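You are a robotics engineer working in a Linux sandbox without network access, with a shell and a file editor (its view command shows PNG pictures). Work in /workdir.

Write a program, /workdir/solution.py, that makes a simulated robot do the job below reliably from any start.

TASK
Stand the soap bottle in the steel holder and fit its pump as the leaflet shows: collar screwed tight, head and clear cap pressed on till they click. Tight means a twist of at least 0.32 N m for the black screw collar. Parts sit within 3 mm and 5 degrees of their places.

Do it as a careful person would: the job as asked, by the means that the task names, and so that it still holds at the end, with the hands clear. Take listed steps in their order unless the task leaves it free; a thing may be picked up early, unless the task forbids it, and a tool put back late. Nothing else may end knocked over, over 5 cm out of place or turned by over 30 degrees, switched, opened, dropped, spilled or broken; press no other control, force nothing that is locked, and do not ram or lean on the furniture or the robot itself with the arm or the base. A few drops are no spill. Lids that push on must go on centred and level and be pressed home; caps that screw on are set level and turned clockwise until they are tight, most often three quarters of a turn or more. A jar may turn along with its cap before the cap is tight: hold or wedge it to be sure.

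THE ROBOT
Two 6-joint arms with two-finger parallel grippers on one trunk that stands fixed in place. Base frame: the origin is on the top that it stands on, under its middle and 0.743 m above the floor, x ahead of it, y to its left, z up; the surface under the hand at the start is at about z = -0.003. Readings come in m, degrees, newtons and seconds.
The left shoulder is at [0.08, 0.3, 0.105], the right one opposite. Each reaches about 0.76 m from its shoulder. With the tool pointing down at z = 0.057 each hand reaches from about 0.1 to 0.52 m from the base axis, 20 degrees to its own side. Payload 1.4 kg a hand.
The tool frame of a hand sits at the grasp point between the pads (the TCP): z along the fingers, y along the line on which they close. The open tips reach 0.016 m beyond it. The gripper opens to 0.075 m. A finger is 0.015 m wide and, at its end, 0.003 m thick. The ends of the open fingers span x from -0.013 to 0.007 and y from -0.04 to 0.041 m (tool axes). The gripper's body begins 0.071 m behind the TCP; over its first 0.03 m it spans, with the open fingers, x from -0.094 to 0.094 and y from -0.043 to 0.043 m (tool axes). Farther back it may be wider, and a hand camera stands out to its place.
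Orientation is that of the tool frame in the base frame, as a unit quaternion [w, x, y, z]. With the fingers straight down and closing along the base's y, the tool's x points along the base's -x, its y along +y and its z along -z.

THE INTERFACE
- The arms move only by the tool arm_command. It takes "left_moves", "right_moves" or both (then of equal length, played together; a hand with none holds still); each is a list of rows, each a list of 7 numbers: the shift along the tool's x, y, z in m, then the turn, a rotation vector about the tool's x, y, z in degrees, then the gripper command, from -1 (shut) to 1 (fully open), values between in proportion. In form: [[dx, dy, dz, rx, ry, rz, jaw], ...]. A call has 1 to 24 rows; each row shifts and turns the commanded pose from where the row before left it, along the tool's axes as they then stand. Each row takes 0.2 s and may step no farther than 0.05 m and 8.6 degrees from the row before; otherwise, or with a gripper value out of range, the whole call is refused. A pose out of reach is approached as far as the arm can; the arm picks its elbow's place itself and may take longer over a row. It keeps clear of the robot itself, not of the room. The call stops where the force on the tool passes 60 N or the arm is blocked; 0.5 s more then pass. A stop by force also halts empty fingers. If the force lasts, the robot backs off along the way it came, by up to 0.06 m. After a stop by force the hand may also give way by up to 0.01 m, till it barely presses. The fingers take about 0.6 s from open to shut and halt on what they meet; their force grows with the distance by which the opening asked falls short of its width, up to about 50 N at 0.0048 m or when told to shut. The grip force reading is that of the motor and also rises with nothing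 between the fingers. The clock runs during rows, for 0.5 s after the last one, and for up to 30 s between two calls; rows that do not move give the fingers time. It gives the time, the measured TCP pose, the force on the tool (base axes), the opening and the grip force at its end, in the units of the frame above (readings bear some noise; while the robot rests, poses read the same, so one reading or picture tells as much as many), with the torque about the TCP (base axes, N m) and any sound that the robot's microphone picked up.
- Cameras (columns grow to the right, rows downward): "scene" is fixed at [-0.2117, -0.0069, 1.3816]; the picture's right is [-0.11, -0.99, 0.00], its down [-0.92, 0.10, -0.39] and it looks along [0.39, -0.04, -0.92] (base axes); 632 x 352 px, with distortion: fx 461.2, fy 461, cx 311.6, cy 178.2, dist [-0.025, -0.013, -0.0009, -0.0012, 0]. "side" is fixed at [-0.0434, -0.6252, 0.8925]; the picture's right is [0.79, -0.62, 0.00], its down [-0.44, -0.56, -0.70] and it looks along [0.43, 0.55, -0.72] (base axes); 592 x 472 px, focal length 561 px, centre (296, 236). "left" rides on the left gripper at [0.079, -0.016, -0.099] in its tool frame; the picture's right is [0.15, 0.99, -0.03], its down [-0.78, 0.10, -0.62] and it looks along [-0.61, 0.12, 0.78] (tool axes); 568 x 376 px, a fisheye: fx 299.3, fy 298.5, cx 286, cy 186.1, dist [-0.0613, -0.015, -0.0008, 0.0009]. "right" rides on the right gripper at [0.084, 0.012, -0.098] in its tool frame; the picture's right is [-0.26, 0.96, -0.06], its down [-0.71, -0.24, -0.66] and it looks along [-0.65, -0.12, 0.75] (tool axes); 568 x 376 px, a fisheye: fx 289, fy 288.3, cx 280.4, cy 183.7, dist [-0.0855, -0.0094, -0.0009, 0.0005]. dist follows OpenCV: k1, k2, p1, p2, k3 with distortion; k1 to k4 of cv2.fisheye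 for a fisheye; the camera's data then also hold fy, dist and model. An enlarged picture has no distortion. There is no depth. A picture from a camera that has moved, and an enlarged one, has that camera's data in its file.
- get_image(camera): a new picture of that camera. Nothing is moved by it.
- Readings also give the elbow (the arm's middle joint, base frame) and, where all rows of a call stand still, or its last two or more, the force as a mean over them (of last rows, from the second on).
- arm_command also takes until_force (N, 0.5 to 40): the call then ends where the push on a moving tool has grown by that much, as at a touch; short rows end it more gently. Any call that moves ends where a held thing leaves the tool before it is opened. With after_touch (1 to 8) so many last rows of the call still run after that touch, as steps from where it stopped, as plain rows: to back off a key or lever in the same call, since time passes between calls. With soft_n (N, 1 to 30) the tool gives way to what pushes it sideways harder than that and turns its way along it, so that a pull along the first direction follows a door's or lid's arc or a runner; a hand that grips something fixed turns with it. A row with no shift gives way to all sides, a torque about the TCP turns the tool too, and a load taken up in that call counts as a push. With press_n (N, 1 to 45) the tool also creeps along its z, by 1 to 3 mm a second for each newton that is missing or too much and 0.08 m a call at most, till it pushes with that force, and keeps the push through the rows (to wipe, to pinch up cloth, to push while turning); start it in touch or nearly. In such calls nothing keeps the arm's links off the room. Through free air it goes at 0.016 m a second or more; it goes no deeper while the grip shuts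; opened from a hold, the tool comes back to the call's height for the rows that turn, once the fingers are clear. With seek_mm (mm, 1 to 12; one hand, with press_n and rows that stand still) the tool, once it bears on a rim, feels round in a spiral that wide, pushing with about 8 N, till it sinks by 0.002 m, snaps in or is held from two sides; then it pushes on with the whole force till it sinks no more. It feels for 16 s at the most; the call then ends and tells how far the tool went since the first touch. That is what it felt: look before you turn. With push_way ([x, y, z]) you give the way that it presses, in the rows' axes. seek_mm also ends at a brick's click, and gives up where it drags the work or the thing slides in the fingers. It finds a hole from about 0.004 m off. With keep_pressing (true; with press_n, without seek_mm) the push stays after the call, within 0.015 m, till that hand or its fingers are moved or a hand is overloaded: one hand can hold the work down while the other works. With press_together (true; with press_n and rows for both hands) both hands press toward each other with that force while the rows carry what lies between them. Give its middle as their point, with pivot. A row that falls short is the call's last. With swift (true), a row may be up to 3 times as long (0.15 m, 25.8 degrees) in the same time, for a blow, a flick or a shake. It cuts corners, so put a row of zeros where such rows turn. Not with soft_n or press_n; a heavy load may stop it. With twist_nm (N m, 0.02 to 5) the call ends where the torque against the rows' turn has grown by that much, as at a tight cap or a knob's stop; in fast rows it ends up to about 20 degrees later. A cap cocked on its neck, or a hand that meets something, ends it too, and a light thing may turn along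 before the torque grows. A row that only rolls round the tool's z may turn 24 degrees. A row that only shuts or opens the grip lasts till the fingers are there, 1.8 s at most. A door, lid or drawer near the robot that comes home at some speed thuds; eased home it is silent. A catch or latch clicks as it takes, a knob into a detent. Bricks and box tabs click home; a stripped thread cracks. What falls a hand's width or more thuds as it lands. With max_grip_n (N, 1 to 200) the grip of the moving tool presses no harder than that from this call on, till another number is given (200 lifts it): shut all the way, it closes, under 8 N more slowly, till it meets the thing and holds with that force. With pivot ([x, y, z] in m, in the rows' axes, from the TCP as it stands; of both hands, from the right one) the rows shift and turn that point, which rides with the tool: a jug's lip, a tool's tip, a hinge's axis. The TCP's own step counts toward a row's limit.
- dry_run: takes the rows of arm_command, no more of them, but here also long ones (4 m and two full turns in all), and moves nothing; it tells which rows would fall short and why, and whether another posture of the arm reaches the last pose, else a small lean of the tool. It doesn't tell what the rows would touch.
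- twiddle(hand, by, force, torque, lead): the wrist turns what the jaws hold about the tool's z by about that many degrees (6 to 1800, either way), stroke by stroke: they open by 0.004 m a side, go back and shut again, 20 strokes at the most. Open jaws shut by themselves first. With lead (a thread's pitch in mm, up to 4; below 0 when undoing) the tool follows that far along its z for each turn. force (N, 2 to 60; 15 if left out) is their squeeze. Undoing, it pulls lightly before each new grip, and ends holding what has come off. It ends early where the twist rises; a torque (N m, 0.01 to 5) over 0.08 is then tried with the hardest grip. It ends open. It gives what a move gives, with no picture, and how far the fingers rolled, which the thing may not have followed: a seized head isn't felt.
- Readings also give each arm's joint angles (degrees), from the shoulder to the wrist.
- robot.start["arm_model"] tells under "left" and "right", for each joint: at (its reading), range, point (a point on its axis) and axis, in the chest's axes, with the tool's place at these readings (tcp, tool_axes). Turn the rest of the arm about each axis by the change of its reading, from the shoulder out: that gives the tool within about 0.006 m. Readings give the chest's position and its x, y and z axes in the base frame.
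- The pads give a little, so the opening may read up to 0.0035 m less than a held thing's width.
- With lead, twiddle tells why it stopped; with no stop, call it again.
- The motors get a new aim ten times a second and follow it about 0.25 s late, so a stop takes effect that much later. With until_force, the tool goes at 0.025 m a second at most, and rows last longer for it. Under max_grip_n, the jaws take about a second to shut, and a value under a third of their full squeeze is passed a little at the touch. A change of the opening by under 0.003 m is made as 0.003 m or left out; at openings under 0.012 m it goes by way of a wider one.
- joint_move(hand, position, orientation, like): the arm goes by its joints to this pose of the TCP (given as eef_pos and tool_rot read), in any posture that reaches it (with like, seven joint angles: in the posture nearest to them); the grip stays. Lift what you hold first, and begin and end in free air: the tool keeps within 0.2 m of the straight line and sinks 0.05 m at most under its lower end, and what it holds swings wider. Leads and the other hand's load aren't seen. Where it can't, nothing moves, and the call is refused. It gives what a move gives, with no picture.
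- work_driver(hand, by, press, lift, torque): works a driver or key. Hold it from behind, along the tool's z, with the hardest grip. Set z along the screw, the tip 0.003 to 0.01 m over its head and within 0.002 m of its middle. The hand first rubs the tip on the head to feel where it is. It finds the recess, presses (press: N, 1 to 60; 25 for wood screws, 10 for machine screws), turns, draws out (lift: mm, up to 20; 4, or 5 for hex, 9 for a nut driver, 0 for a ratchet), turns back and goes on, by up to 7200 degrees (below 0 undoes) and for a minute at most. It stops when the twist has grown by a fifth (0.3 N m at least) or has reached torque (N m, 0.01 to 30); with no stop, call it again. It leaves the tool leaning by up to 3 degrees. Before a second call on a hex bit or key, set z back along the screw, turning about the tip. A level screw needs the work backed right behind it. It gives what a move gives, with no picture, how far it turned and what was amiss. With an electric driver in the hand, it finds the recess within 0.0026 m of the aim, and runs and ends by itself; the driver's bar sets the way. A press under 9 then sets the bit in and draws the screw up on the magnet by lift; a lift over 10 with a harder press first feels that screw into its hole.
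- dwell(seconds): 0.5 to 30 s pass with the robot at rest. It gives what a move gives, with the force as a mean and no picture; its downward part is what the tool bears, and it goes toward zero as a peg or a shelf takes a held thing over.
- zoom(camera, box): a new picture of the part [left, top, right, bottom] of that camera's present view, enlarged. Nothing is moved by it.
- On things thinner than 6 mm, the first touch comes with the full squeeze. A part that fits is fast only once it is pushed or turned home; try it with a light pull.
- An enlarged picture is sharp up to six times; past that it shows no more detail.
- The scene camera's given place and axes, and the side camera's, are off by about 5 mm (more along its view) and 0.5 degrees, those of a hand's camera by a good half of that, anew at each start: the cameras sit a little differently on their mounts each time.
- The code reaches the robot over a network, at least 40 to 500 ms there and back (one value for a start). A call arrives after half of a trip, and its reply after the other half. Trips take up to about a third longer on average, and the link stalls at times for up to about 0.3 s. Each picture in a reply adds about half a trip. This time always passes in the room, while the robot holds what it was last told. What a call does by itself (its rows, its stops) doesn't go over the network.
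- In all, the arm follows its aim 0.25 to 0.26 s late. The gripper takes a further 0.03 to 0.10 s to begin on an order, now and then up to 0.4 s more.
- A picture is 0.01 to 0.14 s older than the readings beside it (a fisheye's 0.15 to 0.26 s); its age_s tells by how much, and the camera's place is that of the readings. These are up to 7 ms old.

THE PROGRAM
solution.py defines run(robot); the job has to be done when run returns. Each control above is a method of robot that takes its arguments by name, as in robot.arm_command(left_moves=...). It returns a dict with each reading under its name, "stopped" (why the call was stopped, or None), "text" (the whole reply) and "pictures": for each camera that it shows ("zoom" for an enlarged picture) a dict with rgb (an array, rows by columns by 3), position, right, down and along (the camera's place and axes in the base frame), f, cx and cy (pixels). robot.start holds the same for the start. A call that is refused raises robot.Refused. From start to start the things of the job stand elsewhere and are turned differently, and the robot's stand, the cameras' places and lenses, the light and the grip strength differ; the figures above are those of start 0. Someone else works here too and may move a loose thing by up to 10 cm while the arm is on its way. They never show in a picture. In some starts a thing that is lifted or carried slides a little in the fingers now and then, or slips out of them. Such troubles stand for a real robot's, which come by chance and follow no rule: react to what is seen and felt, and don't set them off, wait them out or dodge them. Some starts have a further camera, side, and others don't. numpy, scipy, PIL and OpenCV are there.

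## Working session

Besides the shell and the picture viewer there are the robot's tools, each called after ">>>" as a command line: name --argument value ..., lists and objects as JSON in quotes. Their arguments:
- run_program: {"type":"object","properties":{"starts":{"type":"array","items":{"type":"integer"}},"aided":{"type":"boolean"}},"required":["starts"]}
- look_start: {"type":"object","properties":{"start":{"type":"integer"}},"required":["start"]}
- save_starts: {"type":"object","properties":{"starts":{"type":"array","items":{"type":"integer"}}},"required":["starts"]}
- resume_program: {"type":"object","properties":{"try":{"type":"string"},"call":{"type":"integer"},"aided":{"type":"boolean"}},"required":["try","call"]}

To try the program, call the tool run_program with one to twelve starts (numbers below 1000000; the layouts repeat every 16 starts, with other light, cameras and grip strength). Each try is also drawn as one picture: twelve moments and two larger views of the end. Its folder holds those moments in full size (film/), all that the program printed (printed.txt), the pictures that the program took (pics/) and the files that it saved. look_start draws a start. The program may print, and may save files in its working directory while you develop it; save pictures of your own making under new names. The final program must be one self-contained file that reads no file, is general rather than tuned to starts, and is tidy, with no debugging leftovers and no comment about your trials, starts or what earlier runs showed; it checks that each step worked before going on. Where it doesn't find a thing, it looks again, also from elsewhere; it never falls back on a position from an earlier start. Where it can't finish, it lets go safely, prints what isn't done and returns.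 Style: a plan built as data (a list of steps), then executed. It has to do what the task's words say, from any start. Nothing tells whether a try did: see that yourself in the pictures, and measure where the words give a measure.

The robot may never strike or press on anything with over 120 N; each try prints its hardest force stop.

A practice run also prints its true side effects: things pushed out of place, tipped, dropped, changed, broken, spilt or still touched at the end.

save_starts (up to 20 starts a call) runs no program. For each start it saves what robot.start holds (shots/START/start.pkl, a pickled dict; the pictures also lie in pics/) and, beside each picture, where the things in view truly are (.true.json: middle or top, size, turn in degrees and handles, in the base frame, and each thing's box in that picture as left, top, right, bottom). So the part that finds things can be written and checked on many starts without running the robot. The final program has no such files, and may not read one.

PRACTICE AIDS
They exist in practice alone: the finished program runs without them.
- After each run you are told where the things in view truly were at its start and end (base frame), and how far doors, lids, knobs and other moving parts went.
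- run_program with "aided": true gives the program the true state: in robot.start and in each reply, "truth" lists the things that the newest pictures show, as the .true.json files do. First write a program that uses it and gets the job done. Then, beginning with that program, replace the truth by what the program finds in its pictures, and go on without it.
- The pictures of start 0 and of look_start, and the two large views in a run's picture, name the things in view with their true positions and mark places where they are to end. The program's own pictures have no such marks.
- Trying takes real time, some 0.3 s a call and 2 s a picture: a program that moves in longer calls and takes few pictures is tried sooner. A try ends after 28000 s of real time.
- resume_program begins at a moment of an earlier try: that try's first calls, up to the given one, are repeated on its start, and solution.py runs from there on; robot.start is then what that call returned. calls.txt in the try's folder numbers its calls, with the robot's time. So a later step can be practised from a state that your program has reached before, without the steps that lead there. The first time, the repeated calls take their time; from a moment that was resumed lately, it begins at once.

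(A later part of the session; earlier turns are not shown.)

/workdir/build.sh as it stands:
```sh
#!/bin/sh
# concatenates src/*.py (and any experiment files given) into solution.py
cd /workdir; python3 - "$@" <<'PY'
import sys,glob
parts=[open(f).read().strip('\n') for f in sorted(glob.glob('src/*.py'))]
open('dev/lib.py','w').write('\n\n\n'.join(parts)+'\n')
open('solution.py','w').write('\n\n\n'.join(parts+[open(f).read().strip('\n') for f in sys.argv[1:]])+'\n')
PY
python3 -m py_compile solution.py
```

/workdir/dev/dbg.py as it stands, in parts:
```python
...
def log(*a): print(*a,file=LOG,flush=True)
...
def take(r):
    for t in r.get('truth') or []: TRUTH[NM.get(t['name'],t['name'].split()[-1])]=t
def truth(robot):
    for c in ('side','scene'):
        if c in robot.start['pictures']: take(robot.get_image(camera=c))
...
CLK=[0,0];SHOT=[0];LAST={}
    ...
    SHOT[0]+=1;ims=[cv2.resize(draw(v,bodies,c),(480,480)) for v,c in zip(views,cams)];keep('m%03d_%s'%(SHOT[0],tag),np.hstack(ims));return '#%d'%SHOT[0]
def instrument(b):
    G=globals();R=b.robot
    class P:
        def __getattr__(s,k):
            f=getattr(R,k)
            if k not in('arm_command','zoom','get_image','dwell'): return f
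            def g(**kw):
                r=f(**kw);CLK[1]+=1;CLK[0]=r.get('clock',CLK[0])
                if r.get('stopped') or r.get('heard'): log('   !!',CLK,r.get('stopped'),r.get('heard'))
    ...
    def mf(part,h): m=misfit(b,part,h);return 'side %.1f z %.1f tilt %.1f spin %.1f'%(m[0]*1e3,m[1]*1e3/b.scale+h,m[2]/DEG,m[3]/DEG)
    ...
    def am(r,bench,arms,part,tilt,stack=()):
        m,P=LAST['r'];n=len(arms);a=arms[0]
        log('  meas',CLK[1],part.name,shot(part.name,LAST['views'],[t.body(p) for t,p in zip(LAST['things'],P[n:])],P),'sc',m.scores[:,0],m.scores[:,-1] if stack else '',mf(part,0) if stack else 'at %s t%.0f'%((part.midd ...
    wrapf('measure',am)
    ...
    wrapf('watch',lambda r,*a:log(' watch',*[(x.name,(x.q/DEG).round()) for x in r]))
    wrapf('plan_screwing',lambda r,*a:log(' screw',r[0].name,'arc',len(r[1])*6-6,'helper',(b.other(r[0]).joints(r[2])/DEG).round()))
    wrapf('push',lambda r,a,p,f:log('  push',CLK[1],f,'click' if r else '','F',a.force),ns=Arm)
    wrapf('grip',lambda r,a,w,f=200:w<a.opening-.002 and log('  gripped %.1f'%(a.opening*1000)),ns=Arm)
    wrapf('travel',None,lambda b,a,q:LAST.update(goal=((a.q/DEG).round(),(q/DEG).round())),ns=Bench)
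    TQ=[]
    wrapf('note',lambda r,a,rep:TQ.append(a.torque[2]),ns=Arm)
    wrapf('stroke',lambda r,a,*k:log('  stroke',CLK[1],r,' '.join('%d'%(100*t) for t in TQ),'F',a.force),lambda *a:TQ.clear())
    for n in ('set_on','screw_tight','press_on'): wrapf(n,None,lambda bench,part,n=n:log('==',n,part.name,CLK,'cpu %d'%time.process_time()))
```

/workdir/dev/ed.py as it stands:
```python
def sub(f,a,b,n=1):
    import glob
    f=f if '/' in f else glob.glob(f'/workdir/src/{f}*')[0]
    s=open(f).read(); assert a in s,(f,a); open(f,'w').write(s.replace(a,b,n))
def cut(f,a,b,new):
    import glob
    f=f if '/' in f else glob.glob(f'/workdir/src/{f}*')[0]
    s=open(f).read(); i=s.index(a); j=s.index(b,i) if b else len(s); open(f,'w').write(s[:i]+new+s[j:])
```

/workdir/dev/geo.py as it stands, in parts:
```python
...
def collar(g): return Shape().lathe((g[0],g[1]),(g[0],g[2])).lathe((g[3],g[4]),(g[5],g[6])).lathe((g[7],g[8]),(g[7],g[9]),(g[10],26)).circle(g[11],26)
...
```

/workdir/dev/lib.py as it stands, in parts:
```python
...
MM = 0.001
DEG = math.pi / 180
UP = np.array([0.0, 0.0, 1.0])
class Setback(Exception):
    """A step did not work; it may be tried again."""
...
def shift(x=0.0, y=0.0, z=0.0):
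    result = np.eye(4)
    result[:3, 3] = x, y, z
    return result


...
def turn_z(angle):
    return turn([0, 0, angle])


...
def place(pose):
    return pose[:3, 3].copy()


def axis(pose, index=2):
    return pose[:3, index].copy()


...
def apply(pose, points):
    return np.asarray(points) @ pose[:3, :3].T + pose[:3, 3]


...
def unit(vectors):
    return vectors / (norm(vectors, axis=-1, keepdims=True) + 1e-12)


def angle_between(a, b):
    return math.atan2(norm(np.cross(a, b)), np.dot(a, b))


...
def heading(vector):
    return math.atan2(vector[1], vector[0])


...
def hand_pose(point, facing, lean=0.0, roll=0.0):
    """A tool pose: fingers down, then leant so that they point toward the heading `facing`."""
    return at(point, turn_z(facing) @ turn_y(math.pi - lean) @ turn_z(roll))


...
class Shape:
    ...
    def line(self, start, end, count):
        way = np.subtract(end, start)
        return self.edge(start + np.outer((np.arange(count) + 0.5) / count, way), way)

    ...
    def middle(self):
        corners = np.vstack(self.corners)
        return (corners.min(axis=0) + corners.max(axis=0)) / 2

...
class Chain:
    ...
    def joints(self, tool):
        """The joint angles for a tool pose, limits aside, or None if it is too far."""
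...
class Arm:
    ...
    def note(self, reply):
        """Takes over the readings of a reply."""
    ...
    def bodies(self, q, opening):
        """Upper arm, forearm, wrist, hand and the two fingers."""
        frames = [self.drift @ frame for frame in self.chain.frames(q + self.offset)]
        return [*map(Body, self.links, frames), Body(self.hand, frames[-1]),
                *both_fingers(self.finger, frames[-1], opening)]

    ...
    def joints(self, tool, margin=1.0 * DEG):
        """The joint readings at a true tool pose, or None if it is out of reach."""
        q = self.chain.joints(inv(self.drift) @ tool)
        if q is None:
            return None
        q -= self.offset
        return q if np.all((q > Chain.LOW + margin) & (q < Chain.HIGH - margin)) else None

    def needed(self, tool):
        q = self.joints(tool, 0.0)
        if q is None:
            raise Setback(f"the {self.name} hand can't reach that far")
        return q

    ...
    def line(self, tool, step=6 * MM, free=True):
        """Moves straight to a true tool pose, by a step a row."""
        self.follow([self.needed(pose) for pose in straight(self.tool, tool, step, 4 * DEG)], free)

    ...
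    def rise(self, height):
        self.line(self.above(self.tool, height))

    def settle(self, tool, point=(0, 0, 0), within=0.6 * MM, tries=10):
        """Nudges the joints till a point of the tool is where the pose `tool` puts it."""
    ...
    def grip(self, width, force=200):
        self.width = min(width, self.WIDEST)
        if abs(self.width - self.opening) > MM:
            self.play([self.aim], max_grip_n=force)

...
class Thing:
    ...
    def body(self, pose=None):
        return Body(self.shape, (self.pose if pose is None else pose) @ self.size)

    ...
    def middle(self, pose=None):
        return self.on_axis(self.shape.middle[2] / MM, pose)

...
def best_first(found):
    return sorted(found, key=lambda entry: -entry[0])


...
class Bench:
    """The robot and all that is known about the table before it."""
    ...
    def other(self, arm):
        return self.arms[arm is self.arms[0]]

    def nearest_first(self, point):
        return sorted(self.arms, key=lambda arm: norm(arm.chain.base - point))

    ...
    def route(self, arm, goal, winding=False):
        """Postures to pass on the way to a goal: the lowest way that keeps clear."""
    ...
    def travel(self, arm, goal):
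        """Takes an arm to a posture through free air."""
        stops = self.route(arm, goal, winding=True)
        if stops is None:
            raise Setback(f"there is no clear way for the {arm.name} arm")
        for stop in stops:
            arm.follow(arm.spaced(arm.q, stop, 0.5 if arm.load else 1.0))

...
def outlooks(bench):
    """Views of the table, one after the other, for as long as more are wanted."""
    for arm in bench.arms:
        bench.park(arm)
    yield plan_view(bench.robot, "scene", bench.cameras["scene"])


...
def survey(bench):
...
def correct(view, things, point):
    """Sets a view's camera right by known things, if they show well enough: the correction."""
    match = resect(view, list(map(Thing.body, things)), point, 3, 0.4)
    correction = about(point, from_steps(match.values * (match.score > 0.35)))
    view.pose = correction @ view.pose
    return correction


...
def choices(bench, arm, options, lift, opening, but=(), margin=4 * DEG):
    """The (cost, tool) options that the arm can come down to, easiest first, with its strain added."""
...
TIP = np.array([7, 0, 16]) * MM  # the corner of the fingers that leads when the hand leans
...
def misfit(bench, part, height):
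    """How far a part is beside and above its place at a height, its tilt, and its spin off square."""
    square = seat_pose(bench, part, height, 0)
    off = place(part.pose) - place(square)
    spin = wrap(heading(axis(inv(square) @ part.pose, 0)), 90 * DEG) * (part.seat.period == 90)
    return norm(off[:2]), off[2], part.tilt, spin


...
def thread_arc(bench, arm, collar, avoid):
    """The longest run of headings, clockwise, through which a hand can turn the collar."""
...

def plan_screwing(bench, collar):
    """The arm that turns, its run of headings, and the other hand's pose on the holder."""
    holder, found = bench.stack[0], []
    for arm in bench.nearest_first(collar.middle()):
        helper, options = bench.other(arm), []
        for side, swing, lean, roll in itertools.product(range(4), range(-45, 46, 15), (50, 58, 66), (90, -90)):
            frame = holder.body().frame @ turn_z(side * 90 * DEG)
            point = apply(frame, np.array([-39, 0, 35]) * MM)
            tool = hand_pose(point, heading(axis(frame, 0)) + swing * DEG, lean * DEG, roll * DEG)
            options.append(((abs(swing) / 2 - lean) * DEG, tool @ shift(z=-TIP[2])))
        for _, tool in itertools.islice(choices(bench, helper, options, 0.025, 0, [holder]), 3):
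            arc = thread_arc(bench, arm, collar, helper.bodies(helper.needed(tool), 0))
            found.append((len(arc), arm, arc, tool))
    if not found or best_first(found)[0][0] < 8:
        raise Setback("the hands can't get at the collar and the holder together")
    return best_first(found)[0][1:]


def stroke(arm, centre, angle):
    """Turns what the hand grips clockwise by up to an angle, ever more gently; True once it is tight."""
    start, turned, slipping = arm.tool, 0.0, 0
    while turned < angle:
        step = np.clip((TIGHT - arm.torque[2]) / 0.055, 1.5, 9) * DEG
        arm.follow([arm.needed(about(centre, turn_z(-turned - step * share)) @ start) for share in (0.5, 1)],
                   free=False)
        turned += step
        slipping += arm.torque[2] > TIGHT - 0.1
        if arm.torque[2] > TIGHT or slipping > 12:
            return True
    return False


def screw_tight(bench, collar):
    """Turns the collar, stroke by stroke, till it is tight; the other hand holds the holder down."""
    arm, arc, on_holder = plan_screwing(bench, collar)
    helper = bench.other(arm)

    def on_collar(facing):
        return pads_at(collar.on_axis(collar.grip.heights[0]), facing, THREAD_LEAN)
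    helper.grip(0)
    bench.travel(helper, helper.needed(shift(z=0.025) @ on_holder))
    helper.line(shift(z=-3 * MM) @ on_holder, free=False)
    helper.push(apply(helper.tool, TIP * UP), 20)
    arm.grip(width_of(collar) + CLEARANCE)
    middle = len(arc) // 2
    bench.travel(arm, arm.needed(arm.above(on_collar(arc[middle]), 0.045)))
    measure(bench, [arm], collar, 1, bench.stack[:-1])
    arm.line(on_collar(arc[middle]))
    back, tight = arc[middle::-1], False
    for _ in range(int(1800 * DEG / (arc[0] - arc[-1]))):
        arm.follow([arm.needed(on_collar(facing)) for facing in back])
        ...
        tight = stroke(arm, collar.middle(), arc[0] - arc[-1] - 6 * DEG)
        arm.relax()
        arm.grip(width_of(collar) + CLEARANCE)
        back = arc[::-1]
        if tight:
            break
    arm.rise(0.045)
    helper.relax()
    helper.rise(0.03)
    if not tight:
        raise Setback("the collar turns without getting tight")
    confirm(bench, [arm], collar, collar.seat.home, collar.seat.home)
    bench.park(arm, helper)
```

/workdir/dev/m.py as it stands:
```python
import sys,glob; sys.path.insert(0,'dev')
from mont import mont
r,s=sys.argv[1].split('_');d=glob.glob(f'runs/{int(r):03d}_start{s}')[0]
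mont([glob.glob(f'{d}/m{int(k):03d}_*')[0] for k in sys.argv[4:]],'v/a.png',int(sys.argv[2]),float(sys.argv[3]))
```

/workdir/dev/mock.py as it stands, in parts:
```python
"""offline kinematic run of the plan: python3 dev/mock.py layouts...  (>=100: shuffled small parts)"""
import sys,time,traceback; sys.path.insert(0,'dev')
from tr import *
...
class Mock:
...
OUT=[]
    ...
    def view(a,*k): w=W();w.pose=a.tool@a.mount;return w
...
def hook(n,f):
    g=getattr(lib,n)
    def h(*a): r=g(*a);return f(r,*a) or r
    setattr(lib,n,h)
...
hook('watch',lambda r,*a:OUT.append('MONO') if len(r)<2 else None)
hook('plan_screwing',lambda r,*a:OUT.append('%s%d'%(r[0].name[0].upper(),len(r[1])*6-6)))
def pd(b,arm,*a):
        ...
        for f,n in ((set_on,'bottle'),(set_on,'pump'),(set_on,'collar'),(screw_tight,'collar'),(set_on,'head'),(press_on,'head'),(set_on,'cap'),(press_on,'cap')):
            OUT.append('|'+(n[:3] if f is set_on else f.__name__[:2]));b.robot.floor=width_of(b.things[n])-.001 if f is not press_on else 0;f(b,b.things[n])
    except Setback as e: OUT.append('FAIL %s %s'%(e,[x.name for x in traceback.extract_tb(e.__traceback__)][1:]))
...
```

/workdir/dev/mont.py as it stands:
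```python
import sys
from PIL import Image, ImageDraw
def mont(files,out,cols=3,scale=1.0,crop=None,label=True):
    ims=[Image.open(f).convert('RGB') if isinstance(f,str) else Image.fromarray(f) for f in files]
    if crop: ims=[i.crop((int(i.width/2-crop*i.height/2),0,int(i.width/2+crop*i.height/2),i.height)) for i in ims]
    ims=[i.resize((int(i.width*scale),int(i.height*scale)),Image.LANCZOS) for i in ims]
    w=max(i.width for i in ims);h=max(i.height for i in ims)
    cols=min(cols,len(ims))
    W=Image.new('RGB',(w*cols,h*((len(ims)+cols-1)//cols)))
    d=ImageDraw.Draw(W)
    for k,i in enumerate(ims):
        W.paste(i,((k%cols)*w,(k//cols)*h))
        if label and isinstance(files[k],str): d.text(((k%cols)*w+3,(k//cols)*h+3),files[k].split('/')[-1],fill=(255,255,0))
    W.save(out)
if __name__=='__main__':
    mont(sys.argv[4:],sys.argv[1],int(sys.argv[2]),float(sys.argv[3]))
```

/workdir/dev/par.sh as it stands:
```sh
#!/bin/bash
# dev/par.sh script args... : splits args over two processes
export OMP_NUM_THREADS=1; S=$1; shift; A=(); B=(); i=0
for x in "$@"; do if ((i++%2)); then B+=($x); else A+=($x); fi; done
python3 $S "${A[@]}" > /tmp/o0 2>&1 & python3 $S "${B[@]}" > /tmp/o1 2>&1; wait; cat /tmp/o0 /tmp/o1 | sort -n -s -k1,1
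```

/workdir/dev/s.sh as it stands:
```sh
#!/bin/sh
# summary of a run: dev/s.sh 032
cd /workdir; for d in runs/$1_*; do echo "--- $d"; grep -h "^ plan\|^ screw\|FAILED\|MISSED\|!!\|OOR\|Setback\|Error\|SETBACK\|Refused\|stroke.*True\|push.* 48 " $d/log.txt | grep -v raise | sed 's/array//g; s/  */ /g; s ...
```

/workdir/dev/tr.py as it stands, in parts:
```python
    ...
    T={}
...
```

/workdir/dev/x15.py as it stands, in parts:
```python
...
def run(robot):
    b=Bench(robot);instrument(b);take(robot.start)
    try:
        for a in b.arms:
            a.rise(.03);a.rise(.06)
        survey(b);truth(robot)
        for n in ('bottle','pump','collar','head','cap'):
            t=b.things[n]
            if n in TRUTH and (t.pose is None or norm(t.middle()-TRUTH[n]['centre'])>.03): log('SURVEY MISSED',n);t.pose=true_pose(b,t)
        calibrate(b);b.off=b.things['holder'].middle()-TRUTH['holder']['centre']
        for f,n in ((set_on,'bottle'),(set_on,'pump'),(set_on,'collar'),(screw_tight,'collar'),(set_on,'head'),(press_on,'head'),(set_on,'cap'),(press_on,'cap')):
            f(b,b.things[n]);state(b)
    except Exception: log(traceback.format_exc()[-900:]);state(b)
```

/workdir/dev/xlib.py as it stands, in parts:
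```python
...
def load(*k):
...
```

```bash
cd /workdir && cat runs/034*/log.txt | sed 's/  */ /g'
```

```text
4 Tz 0.26 F [3. 2.5 3.6] d [ 0. -0. 0.] helper F [ 0.4 1.9 24.5] [ 0. -0. -0.] ([0.347, -0.025], -172.0) -175.0 10.0
8 Tz 0.42 F [4.1 1.9 2.3] d [0. 0. 0.] helper F [ 0. 0.7 24.7] [ 0. 0. -0.] ([0.347, -0.026], -173.0) -176.0 7.0
12 Tz 0.38 F [4.6 3.4 3.5] d [ 1. -1. 1.] helper F [-1.3 1.2 25.6] [-0. 1. -0.] ([0.347, -0.027], -176.0) -179.0 2.0
16 Tz 0.50 F [7.7 5.5 6.9] d [ 1. -2. 1.] helper F [-1.3 0.6 26.3] [-0. 2. -0.] ([0.348, -0.028], -180.0) 178.0 -2.0
20 Tz 0.31 F [ 2.8 -1. 6.4] d [ 0. -2. 1.] helper F [ 0.4 1.1 23.4] [-1. 2. -0.] ([0.348, -0.029], 178.0) 175.0 -6.0
24 Tz 0.47 F [ 0.1 -2.5 2.3] d [ 0. -3. 1.] helper F [-1.2 1.2 25.8] [-1. 3. 0.] ([0.348, -0.031], 174.0) 172.0 -9.0
28 Tz 0.42 F [ 3.2 -0.1 3. ] d [ 0. -4. 1.] helper F [-1.8 0.3 25.2] [-0. 4. -0.] ([0.349, -0.033], 170.0) 168.0 -14.0
32 Tz 0.42 F [ 2.4 -0.8 -1.4] d [ 1. -5. 1.] helper F [-0.7 0.4 25. ] [-0. 4. -0.] ([0.349, -0.035], 166.0) 164.0 -18.0
36 Tz 0.45 F [-1.1 -4.2 1.3] d [ 1. -7. 1.] helper F [-1.9 -0.2 26.2] [-0. 5. -0.] ([0.349, -0.036], 163.0) 161.0 -21.0
40 Tz 0.53 F [5.4 3. 6.4] d [ 1. -8. 1.] helper F [-0.3 0.9 23.7] [-0. 5. -0.] ([0.349, -0.038], 159.0) 158.0 -25.0
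44 Tz 0.48 F [ 1.4 -1.7 0.4] d [ 1. -9. 1.] helper F [-2.6 1.3 26.3] [-0. 6. 0.] ([0.349, -0.04], 156.0) 154.0 -29.0
48 Tz 0.40 F [ 1.6 -0.7 0.9] d [ 0. -10. 1.] helper F [-1.5 1. 25.6] [-0. 6. 0.] ([0.348, -0.042], 152.0) 150.0 -34.0
52 Tz 0.22 F [3.4 1.1 4. ] d [ 0. -10. 1.] helper F [-1.8 0.8 24.8] [-0. 6. -0.] ([0.348, -0.043], 149.0) 148.0 -38.0
56 Tz 0.19 F [4. 0.7 4.4] d [ 0. -10. 1.] helper F [-2. 1.5 25.7] [-0. 6. -0.] ([0.348, -0.043], 149.0) 148.0 -43.0
60 Tz 0.14 F [ 0.4 -2.4 3.1] d [ 0. -10. 1.] helper F [-1.6 1.7 25.7] [-0. 6. -0.] ([0.348, -0.043], 149.0) 148.0 -47.0
64 Tz 0.17 F [ 0.5 -2.6 0.8] d [ 0. -10. 1.] helper F [-1. 1.6 23.6] [-0. 6. -0.] ([0.348, -0.043], 149.0) 148.0 -51.0
```

```bash
cd /workdir && for d in runs/03[0-3]_*; do echo $d; grep "meas.* pump .*side" $d/log.txt | tail -2 | cut -d']' -f3 | cut -c1-40; grep "stroke" $d/log.txt | tail -2 | cut -c1-110;  grep "meas.* collar .*side" $d/log.txt | tail -2 | cut -d']' -f3| cut -c1-40; grep TRUE $d/log.txt | sed 's/.*bottle\[[^]]*\] \(y[-0-9]*\).*pump\[[^]]*\] \(y[-0-9]* t[0-9]*\).*collar\[[^]]*\] \(y[-0-9]*\).*/\1 \2 \3;/' | tr '\n' ' '; echo; done; python3 -c "
import json,glob
j=json.load(open(glob.glob('shots/3/**/*scene*.true.json',recursive=True)[0]));j=j if isinstance(j,list) else j.get('things',j)
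print([t for t in j if 'collar' in t['name']])"
```

```text
runs/030_start16
y84 y-65 t0 y59; 
runs/030_start17
y-175 y6 t0 y173; 
runs/030_start18
y16 y-89 t0 y-178; 
runs/030_start19
y-171 y-2 t0 y-112; 
runs/030_start20
y176 y82 t0 y-106; 
runs/030_start21
y-45 y-115 t0 y-38; 
runs/030_start22
y-113 y-25 t0 y145; 
runs/030_start23
y127 y-14 t0 y177; 
runs/031_start16
y83 y-65 t0 y59; y83 y-113 t1 y59; 
runs/031_start22
y-112 y-25 t0 y145; 
runs/032_start16
 side 1.1 z 106.2 tilt 0.4 spin -0.0 hol
 side 1.1 z 106.4 tilt 0.4 spin -0.0 hol
  stroke 445 False 12 10 13 12 15 6 10 10 9 9 12 8 12 9 10 11 12 6 10 13 10 F [-2.5 -4.2 -0.4]
  stroke 457 True 11 40 46 63 F [4.  3.6 1.7]
 side 0.8 z -12.9 tilt 0.6 spin -0.0 hol
 side 0.7 z -13.1 tilt 0.7 spin -0.0 hol
y83 y-65 t0 y59; y83 y-113 t0 y59; y83 y-111 t0 y102; y80 y-117 t0 y90; 
runs/032_start17
y-175 y6 t0 y173; 
runs/032_start19
y-171 y-2 t0 y-112; 
runs/033_start3
 side 0.5 z 107.0 tilt 0.8 spin 0.0 hold
 side 0.5 z 106.6 tilt 0.2 spin 0.0 hold
  stroke 474 False 16 9 9 11 12 8 12 13 8 7 15 15 13 13 8 10 9 15 14 34 F [-1.9 -5.6  0.2]
  stroke 529 True 35 38 49 44 40 41 43 40 41 17 33 42 20 40 42 52 42 46 45 45 32 32 43 42 45 45 42 39 41 44 46
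 side 0.8 z -12.8 tilt 0.3 spin 0.0 hold
 side 0.8 z -12.8 tilt 0.3 spin 0.0 hold
y-172 y-2 t0 y-112; y-172 y-44 t0 y-112; y-172 y-47 t0 y-63; y87 y-150 t0 y-121; 
runs/033_start5
 side 0.8 z 106.8 tilt 0.5 spin 0.0 hold
 side 0.7 z 106.7 tilt 0.2 spin 0.0 hold
  stroke 384 False 8 9 11 11 8 11 7 10 13 7 11 6 9 5 8 9 7 10 8 F [-0.7 -1.  -0.2]
  stroke 408 True 10 6 9 11 13 5 12 13 12 6 13 14 13 45 51 49 66 F [ 0.5 -2.4  1.8]
 side 0.7 z -11.7 tilt 0.3 spin 0.0 hold
 side 0.8 z -12.9 tilt 0.2 spin 0.0 hold
y-46 y-115 t0 y-38; y-45 y-150 t0 y-38; y-45 y-151 t0 y8; y-47 y-152 t0 y-52; y-47 y-152 t0 y-52; y-47 y-152 t0 y-52; y-47 y-152 t0 y-52; y-47 y-152 t0 y-52; 
[{'name': 'black screw collar', 'centre': [0.324, -0.324, 0.014], 'size': [0.037, 0.037, 0.026], 'yaw': -112.0, 'tilt': 0, 'foot_top_z': [0.001, 0.027], 'box': [382, 162, 396, 175]}]
```

```bash
cd /workdir && cat > /tmp/e.py <<'E'
import sys; sys.path.insert(0,'dev')
from ed import *
cut('88','def plan_screwing','        for _, tool in itertools.islice','''def plan_screwing(bench, collar):
    """The arm that turns, its run of headings, and the other hand's pose on the holder.

    That hand's fingers lie along the bottle, so that they stop it if it swings round their tips.
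    """
    holder, found = bench.stack[0], []
    for arm in bench.nearest_first(collar.middle()):
        helper, options = bench.other(arm), []
        for side, (roll, skew), swing, lean in itertools.product(
                range(4), ((-90, 0), (90, 50)), range(0, 41, 8), (50, 58, 66)):
            frame = holder.body().frame @ turn_z(side * 90 * DEG)
            point = apply(frame, np.array([-33.5, 10, 34]) * MM)
            tool = hand_pose(point, heading(axis(frame, 1)) - (skew + swing) * DEG, lean * DEG, roll * DEG)
            options.append(((10 * swing - 1.5 * lean) * DEG, tool @ shift(z=-TIP[2])))
''')
sub('88','''    bench.travel(helper, helper.needed(shift(z=0.025) @ on_holder))
''','''    outward = unit((place(on_holder) - collar.middle()) * [1, 1, 0])
    bench.travel(helper, helper.needed(shift(*0.015 * outward + 0.02 * UP) @ on_holder))
    point = bench.stack[0].top
    helper.drift = correct(bench.view(helper, point, 0.06, bench.stack), bench.stack, point) @ helper.drift
    helper.line(shift(z=3 * MM) @ on_holder)
    helper.settle(shift(z=3 * MM) @ on_holder, TIP, 1.5 * MM, 4)
''')
sub('88','found.append((len(arc), arm, arc, tool))','found.append((len(arc) - 5 * cost, arm, arc, tool))')
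sub('88','for _, tool in itertools.islice','for cost, tool in itertools.islice')
sub('88','''            found.append((len''','''            if len(arc) > 7:
                found.append((len''')
sub('88','if not found or best_first(found)[0][0] < 8:','if not found:')
sub('dev/mock.py',"hook('plan_screwing',lambda r,*a:OUT.append('%s%d'%(r[0].name[0].upper(),len(r[1])*6-6)))","hook('plan_screwing',lambda r,b,c:OUT.append('%s%d w%d l%d'%(r[0].name[0].upper(),len(r[1])*6-6,round((heading(axis(b.stack[0].pose,1))-heading(axis(r[2])))/DEG)%90,angle_between(axis(r[2]),-UP)/DEG)))")
sub('dev/mock.py',"OUT.append('|'+","if n=='head' and 'SC' in os.environ: break\n            OUT.append('|'+")
sub('dev/mock.py',"import sys,time","import os,sys,time")
sub('dev/dbg.py',"lambda bench,part,n=n:log('==',n,part.name,CLK,'cpu %d'%time.process_time()))","lambda bench,part,n=n:log('==',n,part.name,CLK,'cpu %d'%time.process_time()) or dump(b))")
sub('dev/dbg.py',"def instrument(b):","""def dump(b):
    keep=lambda o:{k:v for k,v in vars(o).items() if isinstance(v,(np.ndarray,float,bool,int))}
    pickle.dump(dict(start=b.robot.start,bench=keep(b),cams=b.cameras,arms=[keep(a) for a in b.arms],things={n:keep(t) for n,t in b.things.items()},stack=[t.name for t in b.stack],calls=CLK[1]),open('state%d.pkl'%CLK[1],'wb'))
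def restore(robot,path):
    d=pickle.load(open('/workdir/runs/'+path+'.pkl','rb'));now=dict(robot.start);robot.start.update(d['start']);b=Bench(robot)
    vars(b).update(d['bench']);b.cameras=d['cams'];b.stack=[b.things[n] for n in d['stack']];CLK[1]=d['calls']
    for a,v in zip(b.arms,d['arms']): vars(a).update(v);q=a.q;a.note(now);log('restored',(a.q-q)/DEG)
    for n,v in d['things'].items(): vars(b.things[n]).update(v)
    instrument(b);take(now);return b
def instrument(b):""")
sub('dev/dbg.py',"mf(part,0) if stack else","mf(part,0)+(' P%.2f'%(misfit(b,b.things['pump'],0)[1]*1e3/b.scale) if len(stack)>2 else '') if stack else")
sub('dev/x15.py','survey(b);truth(robot)','survey(b);truth(b.robot)')
E
python3 /tmp/e.py && ./build.sh dev/dbg.py dev/x15.py && SC=1 dev/par.sh dev/mock.py $(seq 0 15) 126 110 | cut -c1-200
```

```text
0 |bot L11 |pum L29 |col R18 |sc R156 w50 l66 rows 907 9s
1 |bot L18 |pum L36 |col R18 |sc R132 w50 l66 rows 887 8s
2 |bot L12 |pum L29 |col R18 |sc L120 w50 l66 rows 873 13s
3 |bot L11 |pum L29 |col R18 |sc R126 w50 l66 rows 882 9s
4 |bot L11 |pum L29 |col R12 |sc R144 w50 l66 FAIL there is no clear way for the left arm ['screw_tight', 'park', 'travel'] rows 915 13s
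5 |bot L11 |pum L29 |col R11 |sc L168 w50 l66 rows 919 8s
6 |bot L18 |pum L36 |col R18 |sc R78 w50 l66 rows 891 12s
7 |bot L29 |pum L42 |col R12 |sc R84 w50 l66 rows 843 9s
8 |bot L11 |pum L24 |col R12 |sc L156 w50 l66 FAIL there is no clear way for the right arm ['screw_tight', 'travel'] rows 616 8s
9 |bot L18 |pum L36 |col (narrow) R17 |sc R90 w50 l58 rows 872 11s
10 |bot L12 |pum L24 |col R12 |sc L180 w50 l58 rows 953 7s
11 |bot L18 |pum L36 |col R18 |sc R150 w50 l66 FAIL there is no clear way for the left arm ['screw_tight', 'travel'] rows 648 9s
12 |bot L11 |pum L24 |col R24 |sc L180 w50 l58 rows 911 8s
13 |bot L11 |pum L24 |col R30 |sc L180 w50 l66 rows 981 9s
14 |bot (narrow) L24 |pum R42 |col R18 |sc R108 w50 l66 rows 946 9s
15 |bot L11 |pum L36 MONO |col R11 |sc R126 w50 l66 rows 878 10s
110 |bot (narrow) L24 |pum R42 |col R~0:26 (11) R17 |sc R102 w50 l66 rows 1127 11s
126 |bot L24 |pum R36 |col R~0:29 (12) R17 |sc R108 w50 l66 rows 1159 11s
```

```bash
cd /workdir && cat > /tmp/e.py <<'E'
import sys; sys.path.insert(0,'dev')
from ed import *
cut('88','def plan_screwing','def stroke','''def holds_on_holder(bench, arm):
    """For each way to press the holder down with shut fingers: its cost, tool pose and the pose before.

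    The fingers lie along the bottle, so that they stop it if it swings round their tips.
    """
    for side, (roll, skew) in itertools.product(range(4), ((-90, 0), (90, 48))):
        frame = bench.stack[0].body().frame @ turn_z(side * 90 * DEG)
        point, along = apply(frame, np.array([-32.5, 6, 34]) * MM), heading(axis(frame, 1)) - skew * DEG
        options = [((4 * swing - 1.5 * lean) * DEG,
                    hand_pose(point, along - swing * DEG, lean * DEG, roll * DEG) @ shift(z=-TIP[2]))
                   for swing in range(0, 49, 8) for lean in (50, 58, 66)]
        for cost, tool in itertools.islice(choices(bench, arm, options, 0.025, 0, bench.stack), 8):
            before = shift(*0.02 * UP - 0.015 * axis(frame, 0)) @ tool
            if arm.joints(before) is not None and bench.route(arm, arm.joints(before)):
                yield cost, tool, before
                break


def plan_screwing(bench, collar):
    """The arm that turns, its run of headings, and the other hand's poses on and over the holder."""
    found = []
    for arm in bench.arms:
        helper = bench.other(arm)
        for cost, tool, before in holds_on_holder(bench, helper):
            arc = thread_arc(bench, arm, collar, helper.bodies(helper.needed(tool), 0))
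            if len(arc) > 7:
                found.append((2.5 * math.log(len(arc)) - cost, arm, arc, tool, before))
    if not found:
        raise Setback("the hands can't get at the collar and the holder together")
    return best_first(found)[0][1:]


''')
sub('88','''    arm, arc, on_holder = plan_screwing(bench, collar)
''','''    for arm in bench.arms:
        arm.grip(0)
    arm, arc, on_holder, over_holder = plan_screwing(bench, collar)
''')
cut('88','    helper.grip(0)\n','    point = bench.stack[0].top','    bench.travel(helper, helper.needed(over_holder))\n')
sub('88','    helper.rise(0.03)\n','    helper.line(over_holder)\n')
sub('88','TIP * UP), 20)','TIP * UP), 28)')
E
python3 /tmp/e.py && ./build.sh dev/dbg.py dev/x15.py && SC=1 dev/par.sh dev/mock.py $(seq 0 15) 126 110 | sed 's/|bot.*|sc//'| cut -c1-200
```

```text
0  R180 w0 l66 rows 899 9s
1  R180 w0 l66 rows 908 9s
2  L120 w72 l49 rows 853 11s
3  R60 w0 l58 rows 817 11s
4  R180 w0 l66 rows 954 10s
5  R108 w0 l66 rows 868 9s
6  R180 w0 l66 rows 933 11s
7  R102 w0 l66 rows 826 7s
8  R180 w0 l66 rows 867 7s
9  R180 w0 l66 rows 919 9s
10  L180 w48 l58 rows 955 9s
11  R180 w0 l66 rows 906 10s
12  R108 w0 l66 rows 850 9s
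13  L180 w6 l49 rows 982 10s
14  R156 w0 l66 rows 962 9s
15  R180 w0 l66 rows 897 9s
110  R144 w0 l66 rows 1142 10s
126  R156 w0 l66 rows 1174 11s
```

```bash
cd /workdir && sed -i 's/2.5 \* math.log(len(arc))/3.5 * math.log(len(arc))/' src/88_fitting.py && ./build.sh dev/dbg.py dev/x15.py
```

```text
(no output)
```

>>> run_program --starts '[3,0]' --aided true

```text
start 3: the program ran to its end; ended at 729 s after 590 calls; force stops 0; side effects: none; picture: runs/035_start3/film.png
truly, at the start (base frame, m): steel holder middle [0.347, -0.025, 0.01], turned -172.0 degrees; hand soap bottle middle [0.398, 0.126, 0.054], turned -74.0 degrees; foaming pump middle [0.379, 0.215, 0.074], turned -2.0 degrees; black screw collar middle [0.324, -0.324, 0.014], turned -112.0 degrees; white pump head middle [0.385, -0.228, 0.004], turned 2.0 degrees; clear cap middle [0.188, -0.305, 0.012], turned 0.0 degrees; pump leaflet middle [0.533, -0.291, 0.135], turned -95.0 degrees; bottle board middle [0.336, 0.181, 0.048], turned -89.0 degrees; cap board middle [0.31, -0.314, -0.002], turned -89.0 degrees
truly, at the end (base frame, m): steel holder middle [0.342, -0.023, 0.01], turned 175.0 degrees; hand soap bottle middle [0.342, -0.023, 0.057], turned 175.0 degrees; foaming pump middle [0.342, -0.023, 0.081], turned -60.0 degrees; black screw collar middle [0.342, -0.023, 0.11], turned -2.0 degrees; white pump head middle [0.385, -0.228, 0.004], turned 2.0 degrees; clear cap middle [0.188, -0.305, 0.012], turned 0.0 degrees; cap board middle [0.31, -0.314, -0.002], turned -89.0 degrees

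start 0: the program ran to its end; ended at 277 s after 212 calls; force stops 0; side effects: none; picture: runs/035_start0/film.png
truly, at the start (base frame, m): steel holder middle [0.275, -0.044, 0.013], turned 173.0 degrees; hand soap bottle middle [0.352, 0.167, 0.059], turned 123.0 degrees; foaming pump middle [0.367, 0.249, 0.079], turned -65.0 degrees; black screw collar middle [0.41, -0.272, 0.018], turned 59.0 degrees; white pump head middle [0.319, -0.281, 0.016], turned -8.0 degrees; clear cap middle [0.459, -0.188, 0.016], turned 15.0 degrees; bottle board middle [0.326, 0.21, 0.053], turned -85.0 degrees; cap board middle [0.349, -0.264, 0.001], turned -57.0 degrees; pump leaflet middle [0.588, -0.317, 0.132], turned -84.0 degrees
truly, at the end (base frame, m): steel holder middle [0.275, -0.044, 0.013], turned 173.0 degrees; hand soap bottle middle [0.275, -0.043, 0.062], turned 83.0 degrees; foaming pump middle [0.275, -0.042, 0.087], turned -112.0 degrees; black screw collar middle [0.373, -0.228, 0.018], turned 64.0 degrees; white pump head middle [0.319, -0.281, 0.016], turned -8.0 degrees; clear cap middle [0.459, -0.188, 0.016], turned 15.0 degrees; cap board middle [0.349, -0.264, 0.001], turned -57.0 degrees; pump leaflet middle [0.588, -0.317, 0.132], turned -84.0 degrees
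```

```bash
cd /workdir; dev/s.sh 035
```

```text
--- runs/035_start0
SURVEY MISSED cap
 plan bottle left direct q [-25 11 13 57 -6 28] lean 11
 plan pump left direct q [-9 -9 23 47 -0 -4] lean 29
 plan collar right direct q [ 6 20 13 46 -2 -5] lean 11
<run_path>.Setback: the collar isn't seen where it should be
TRUE holder[275 -44 13] y173 t0 bottle[ 0 1 49] y83 t0 pump[ 0 2 74] y-112 t0 collar[ 98 -184 5] y64 t0 head[ 44 -237 3] y-8 t0 cap[ 184 -144 3] y15 t90
--- runs/035_start3
SURVEY MISSED head
 plan bottle left direct q [-27 21 0 57 7 -41] lean 11
 plan pump left direct q [-16 -8 24 41 2 -4] lean 29
 plan collar right direct q [-5 -5 42 33 1 -4] lean 16
 screw left arc 66 helper [ 72 25 38 -21 -55 -50]
 stroke 557 True 13 16 11 13 21 42 45 49 42 43 65 F [-1.1 -2.2 0.2]
<run_path>.Setback: no hand can take the head where it is
TRUE holder[342 -23 10] y175 t0 bottle[ 0 0 47] y175 t0 pump[ 0 0 71] y-60 t0 collar[ 0 0 100] y-2 t0 head[ 43 -205 -6] y2 t90 cap[-154 -282 2] y0 t90
```

```bash
cd /workdir && grep -B3 -A12 "stroke.*True" runs/035_start3/log.txt | sed 's/array//g; s/  */ /g' | cut -c1-150; grep " P1" runs/035_start3/log.txt | sed 's/.* P\([0-9.]*\).*/\1/' | tr '\n' ' '; ls runs/035_start3 | grep "state\|rhead"; grep "recog\|meas.*collar" runs/035_start0/log.txt | tail -3| cut -c1-150;  grep "push.* 28" -A1 runs/035_start3/log.txt
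```

```text
 stroke 538 False 13 10 15 14 10 13 16 13 F [-5.1 6. 0. ]
 meas 543 collar #50 sc [0.61] [0.79] side 1.0 z -12.7 tilt 1.1 spin 0.0 P105.92 hold [ 0.1 -0.6 6.5]
 gripped 36.2
 stroke 557 True 13 16 11 13 21 42 45 49 42 43 65 F [-1.1 -2.2 0.2]
 meas 565 collar #51 sc [0.62] [0.68] side 0.2 z -12.8 tilt 1.0 spin 0.0 P105.87 hold [14.1 -3.4 56. ]
TRUE holder[342 -23 10] y175 t0 bottle[ 0 0 47] y175 t0 pump[ 0 0 71] y-60 t0 collar[ 0 0 100] y-2 t0 head[ 43 -205 -6] y2 t90 cap[-154 -282 2] y0 t90
== set_on head [698.2, 573] cpu 62
 recog 580 head #52 [0.74 0.65] sup 161 False [ 381. -226. -2.] t89 h-87
 recog 584 head #53 [0.72 0.64 0.63] sup 219 False [ 381. -227. -2.] t89 h-87
 recog 587 head #54 [0.71 0.61 0.68] sup 222 True [ 381. -227. -2.] t90 h92
Traceback (most recent call last):
 File "solution.py", line 1922, in run
 f(b,b.things[n]);state(b)
 ~^^^^^^^^^^^^^^^
 File "solution.py", line 1872, in g
 try: r=f(*a,**k)
106.27 106.18 106.26 106.36 106.26 106.32 106.61 106.33 106.30 106.31 106.35 106.34 106.35 106.37 106.32 106.33 106.15 106.10 105.97 106.01 105.97 105.92 105.87 m052_rhead.jpg
m053_rhead.jpg
m054_rhead.jpg
state126.pkl
state212.pkl
state267.pkl
state573.pkl
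state63.pkl
  recog 135 pump #11 [0.76 0.73] sup 244 True [374. 250.  80.] t0 h64
  recog 207 collar #23 [0.71 0.66] sup 238 True [ 413. -273.   18.] t0 h30
  meas 210 collar #24 sc [0.17]  at [ 412.8 -273.1   18.1] t1 hold [ 9.1  2.3 44.8]
  push 284 28  F [-1.1 -2.3 32.7]
  meas 290 collar #34 sc [0.61] [0.71] side 1.0 z -5.7 tilt 0.4 spin 0.0 P106.32 hold [16.   5.5 47.6]
```

```bash
cd /workdir && python3 -c "
import pickle
d=pickle.load(open('runs/035_start3/state573.pkl','rb'));print(d['bench']);print({n:(t['pose'][:3,3]*1000).round(1).tolist() for n,t in d['things'].items()})"; grep TRUE runs/035_start3/log.txt | sed -n 3p; python3 dev/m.py 35_3 1 1 54
```

```text
{'table': np.float64(-0.011031251033128903), 'scale': np.float64(0.9977913117489745), 'off': array([-0.00751478,  0.00160112, -0.00506659])}
{'leaflet': [446.9, -60.6, -11.0], 'holder': [339.0, -23.5, -11.4], 'rack': [328.0, 183.6, -11.0], 'board': [303.7, -314.4, -11.0], 'bottle': [338.6, -23.0, -0.3], 'pump': [338.5, -23.2, 105.3], 'collar': [338.4, -23.2, 92.5], 'head': [379.3, -227.0, 3.3], 'cap': [155.3, -306.7, 7.6]}
TRUE holder[347 -25  10] y-172 t0 bottle[-1  0 47] y-172 t0 pump[-1  1 71] y-44 t0 collar[ -1   0 108] y-64 t0 head[  38 -203   -6] y2 t90 cap[-159 -280    2] y0 t90
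```

View /workdir/v/a.png

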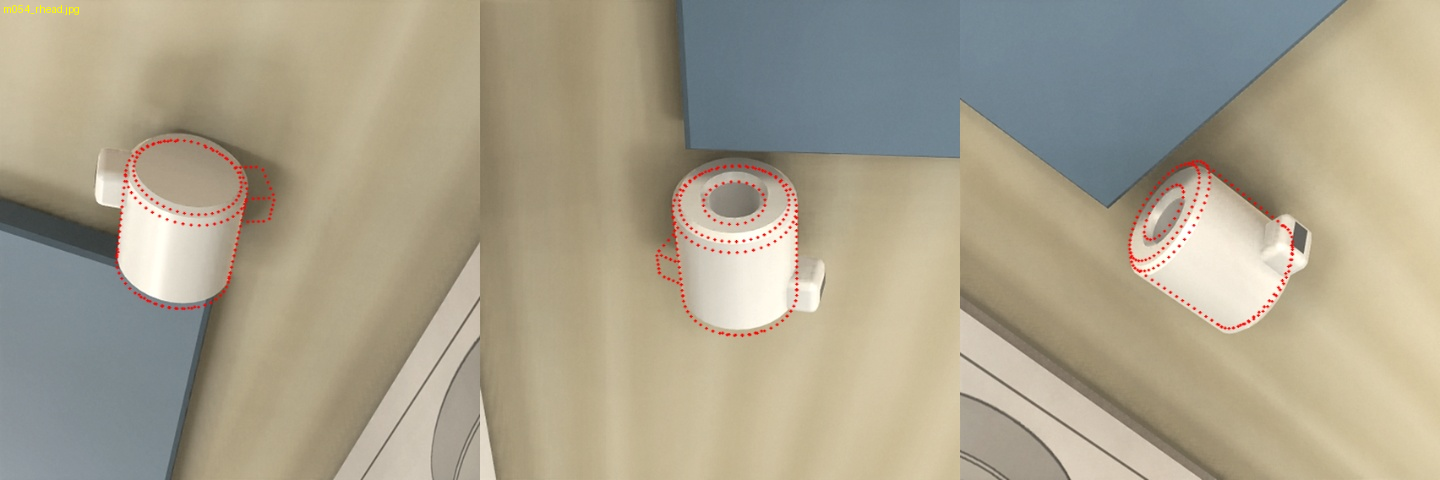

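```bash
cd /workdir
cat /tmp/r.py; cat /tmp/a.py; python3 -c "
import pickle,glob
f=sorted(glob.glob('runs/02[78]_*/data.pkl'));print([x.split('/')[1] for x in f]);d=pickle.load(open(f[-1],'rb'));print({k:type(v).__name__ for k,v in d.items()})"
```

```text
import sys,time; sys.path.insert(0,'dev')
from tr import *
import lib
np.set_printoptions(precision=2,suppress=True,linewidth=190)
F=finger_shape();L=[];lay0=lib.lay
def lay1(*a):
    r=lay0(*a);L.append(r);return r
lib.lay=lay1
for f in sorted(glob.glob('runs/02[78]*/data.pkl'))[int(sys.argv[1])::2]:
    D=pickle.load(open(f,'rb'));th=all_things();o=[]
    for n,t in th.items(): t.pose,t.size=D['poses'][n]
    for n in ('bottle','collar','head','cap'):
        S=[s for s in D['shots'] if s['name']==n]
        if not S: continue
        t=th[n];t.size=scaled(D['scale']);t0=time.time()
        V=[View(s['pic'],s['T'],[(b,.8*MM) for b in both_fingers(F,inv(s['mount']),s['opening'])]) for s in S]
        L.clear();c=np.array(S[-1]['truth']['centre']);m,P,sure=recognise(V,t,c)
        riv=max([x[0].support for x in L if abs(axis(x[1][-1])@axis(P))<.9 or (n!='cap' and axis(x[1][-1])@axis(P)<0)],default=0)
        o.append('%s %.2f %d/%d %s t%d/%d e%d %.0fs'%(n[:3],m.score,m.support,riv,'' if sure else 'UNSURE',angle_between(axis(P),UP)/DEG,S[-1]['truth']['tilt'],norm(t.middle(P)-c)*1000,time.time()-t0)+(' MOVED' if norm(c-S[0]['truth']['centre'])>.004 else ''))
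    print(f[14:16],*o,sep=' | ',flush=True)
import sys,time; sys.path.insert(0,'dev')
from tr import *
from geo import draw
from mont import mont
F,L=finger_shape(),link_shapes()
NM=dict(rack='bottle board',board='cap board')
for s in map(int,sys.argv[1:]):
    d=pickle.load(open(f'data/survey{s}.pkl','rb'));T=short(truths(s));v=level(d,box=(-.05,.7,-.56,.48));v.ground_tone=np.median(v.tones.reshape(-1,3),axis=0)
    class R: start=d['start']
    A=[Arm(R,h) for h in ('left','right')];B=[Body(stand_shape([a.chain.base for a in A]),np.eye(4))]
    for a in A:
        fr=a.chain.frames(d['q'][a.name]);B+=[Body(x,f) for x,f in zip(L,fr)]+[Body(hand_shape(a.mount),fr[4])]+[Body(F,fr[4]@np.diag([1,x,1,1])@shift(0,.0375,0)) for x in (1,-1)]
    v.blank(B,6);th=all_things();spots=block(np.arange(0.03,.61,.14),np.arange(-.48,.45,.14),(-.003,));o=[];t0=time.time()
    for n,t in th.items():
        if n=='pump': t.rests=t.rough_rests=[np.eye(4)];f=search(v,t,[apply(th['rack'].pose,POST*MM)],.008)
        else: f=search(v,t,spots,.075)
        if n=='board': f=[x for x in f if norm(place(x[1])-place(th['rack'].pose))>.1]
        if not f: o.append(n+' NONE');continue
        t.pose=f[0][1];tr=T[NM.get(n,n)];c=np.array(tr['centre'])
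        if n=='leaflet': c=apply(at(c,turn_z(tr['yaw']*DEG)),-np.array(tr['size'])/2);m=place(t.pose)
        else: m=t.middle()
        other=[x[2:] for x in f if norm(t.middle(x[1])-t.middle())>.02]
        o.append('%s %.2f/%.2f%s %d%s'%(n[:4],f[0][2],f[0][3],'(%.2f/%.2f)'%other[0] if other else '',norm((m-c)[:2])*1000,'!%d'%(t.tilt/DEG) if abs(t.tilt/DEG-tr['tilt'])>20 else ''))
        v.blank([t.body()],2)
    print(s,*o,'%.0fs'%(time.time()-t0),sep='|',flush=True)
    cv2.imwrite(f'v/s{s}.png',draw(v,[t.body() for t in th.values() if t.pose is not None])[...,::-1])
['027_start16', '027_start30', '028_start17', '028_start18', '028_start19', '028_start20', '028_start21', '028_start22', '028_start23', '028_start24', '028_start25', '028_start29', '028_start31', '028_start46']
{'shots': 'list', 'plan': 'dict', 'q': 'list', 'truth0': 'dict', 'start': 'dict', 'poses': 'dict', 'table': 'float64', 'scale': 'float64'}
```

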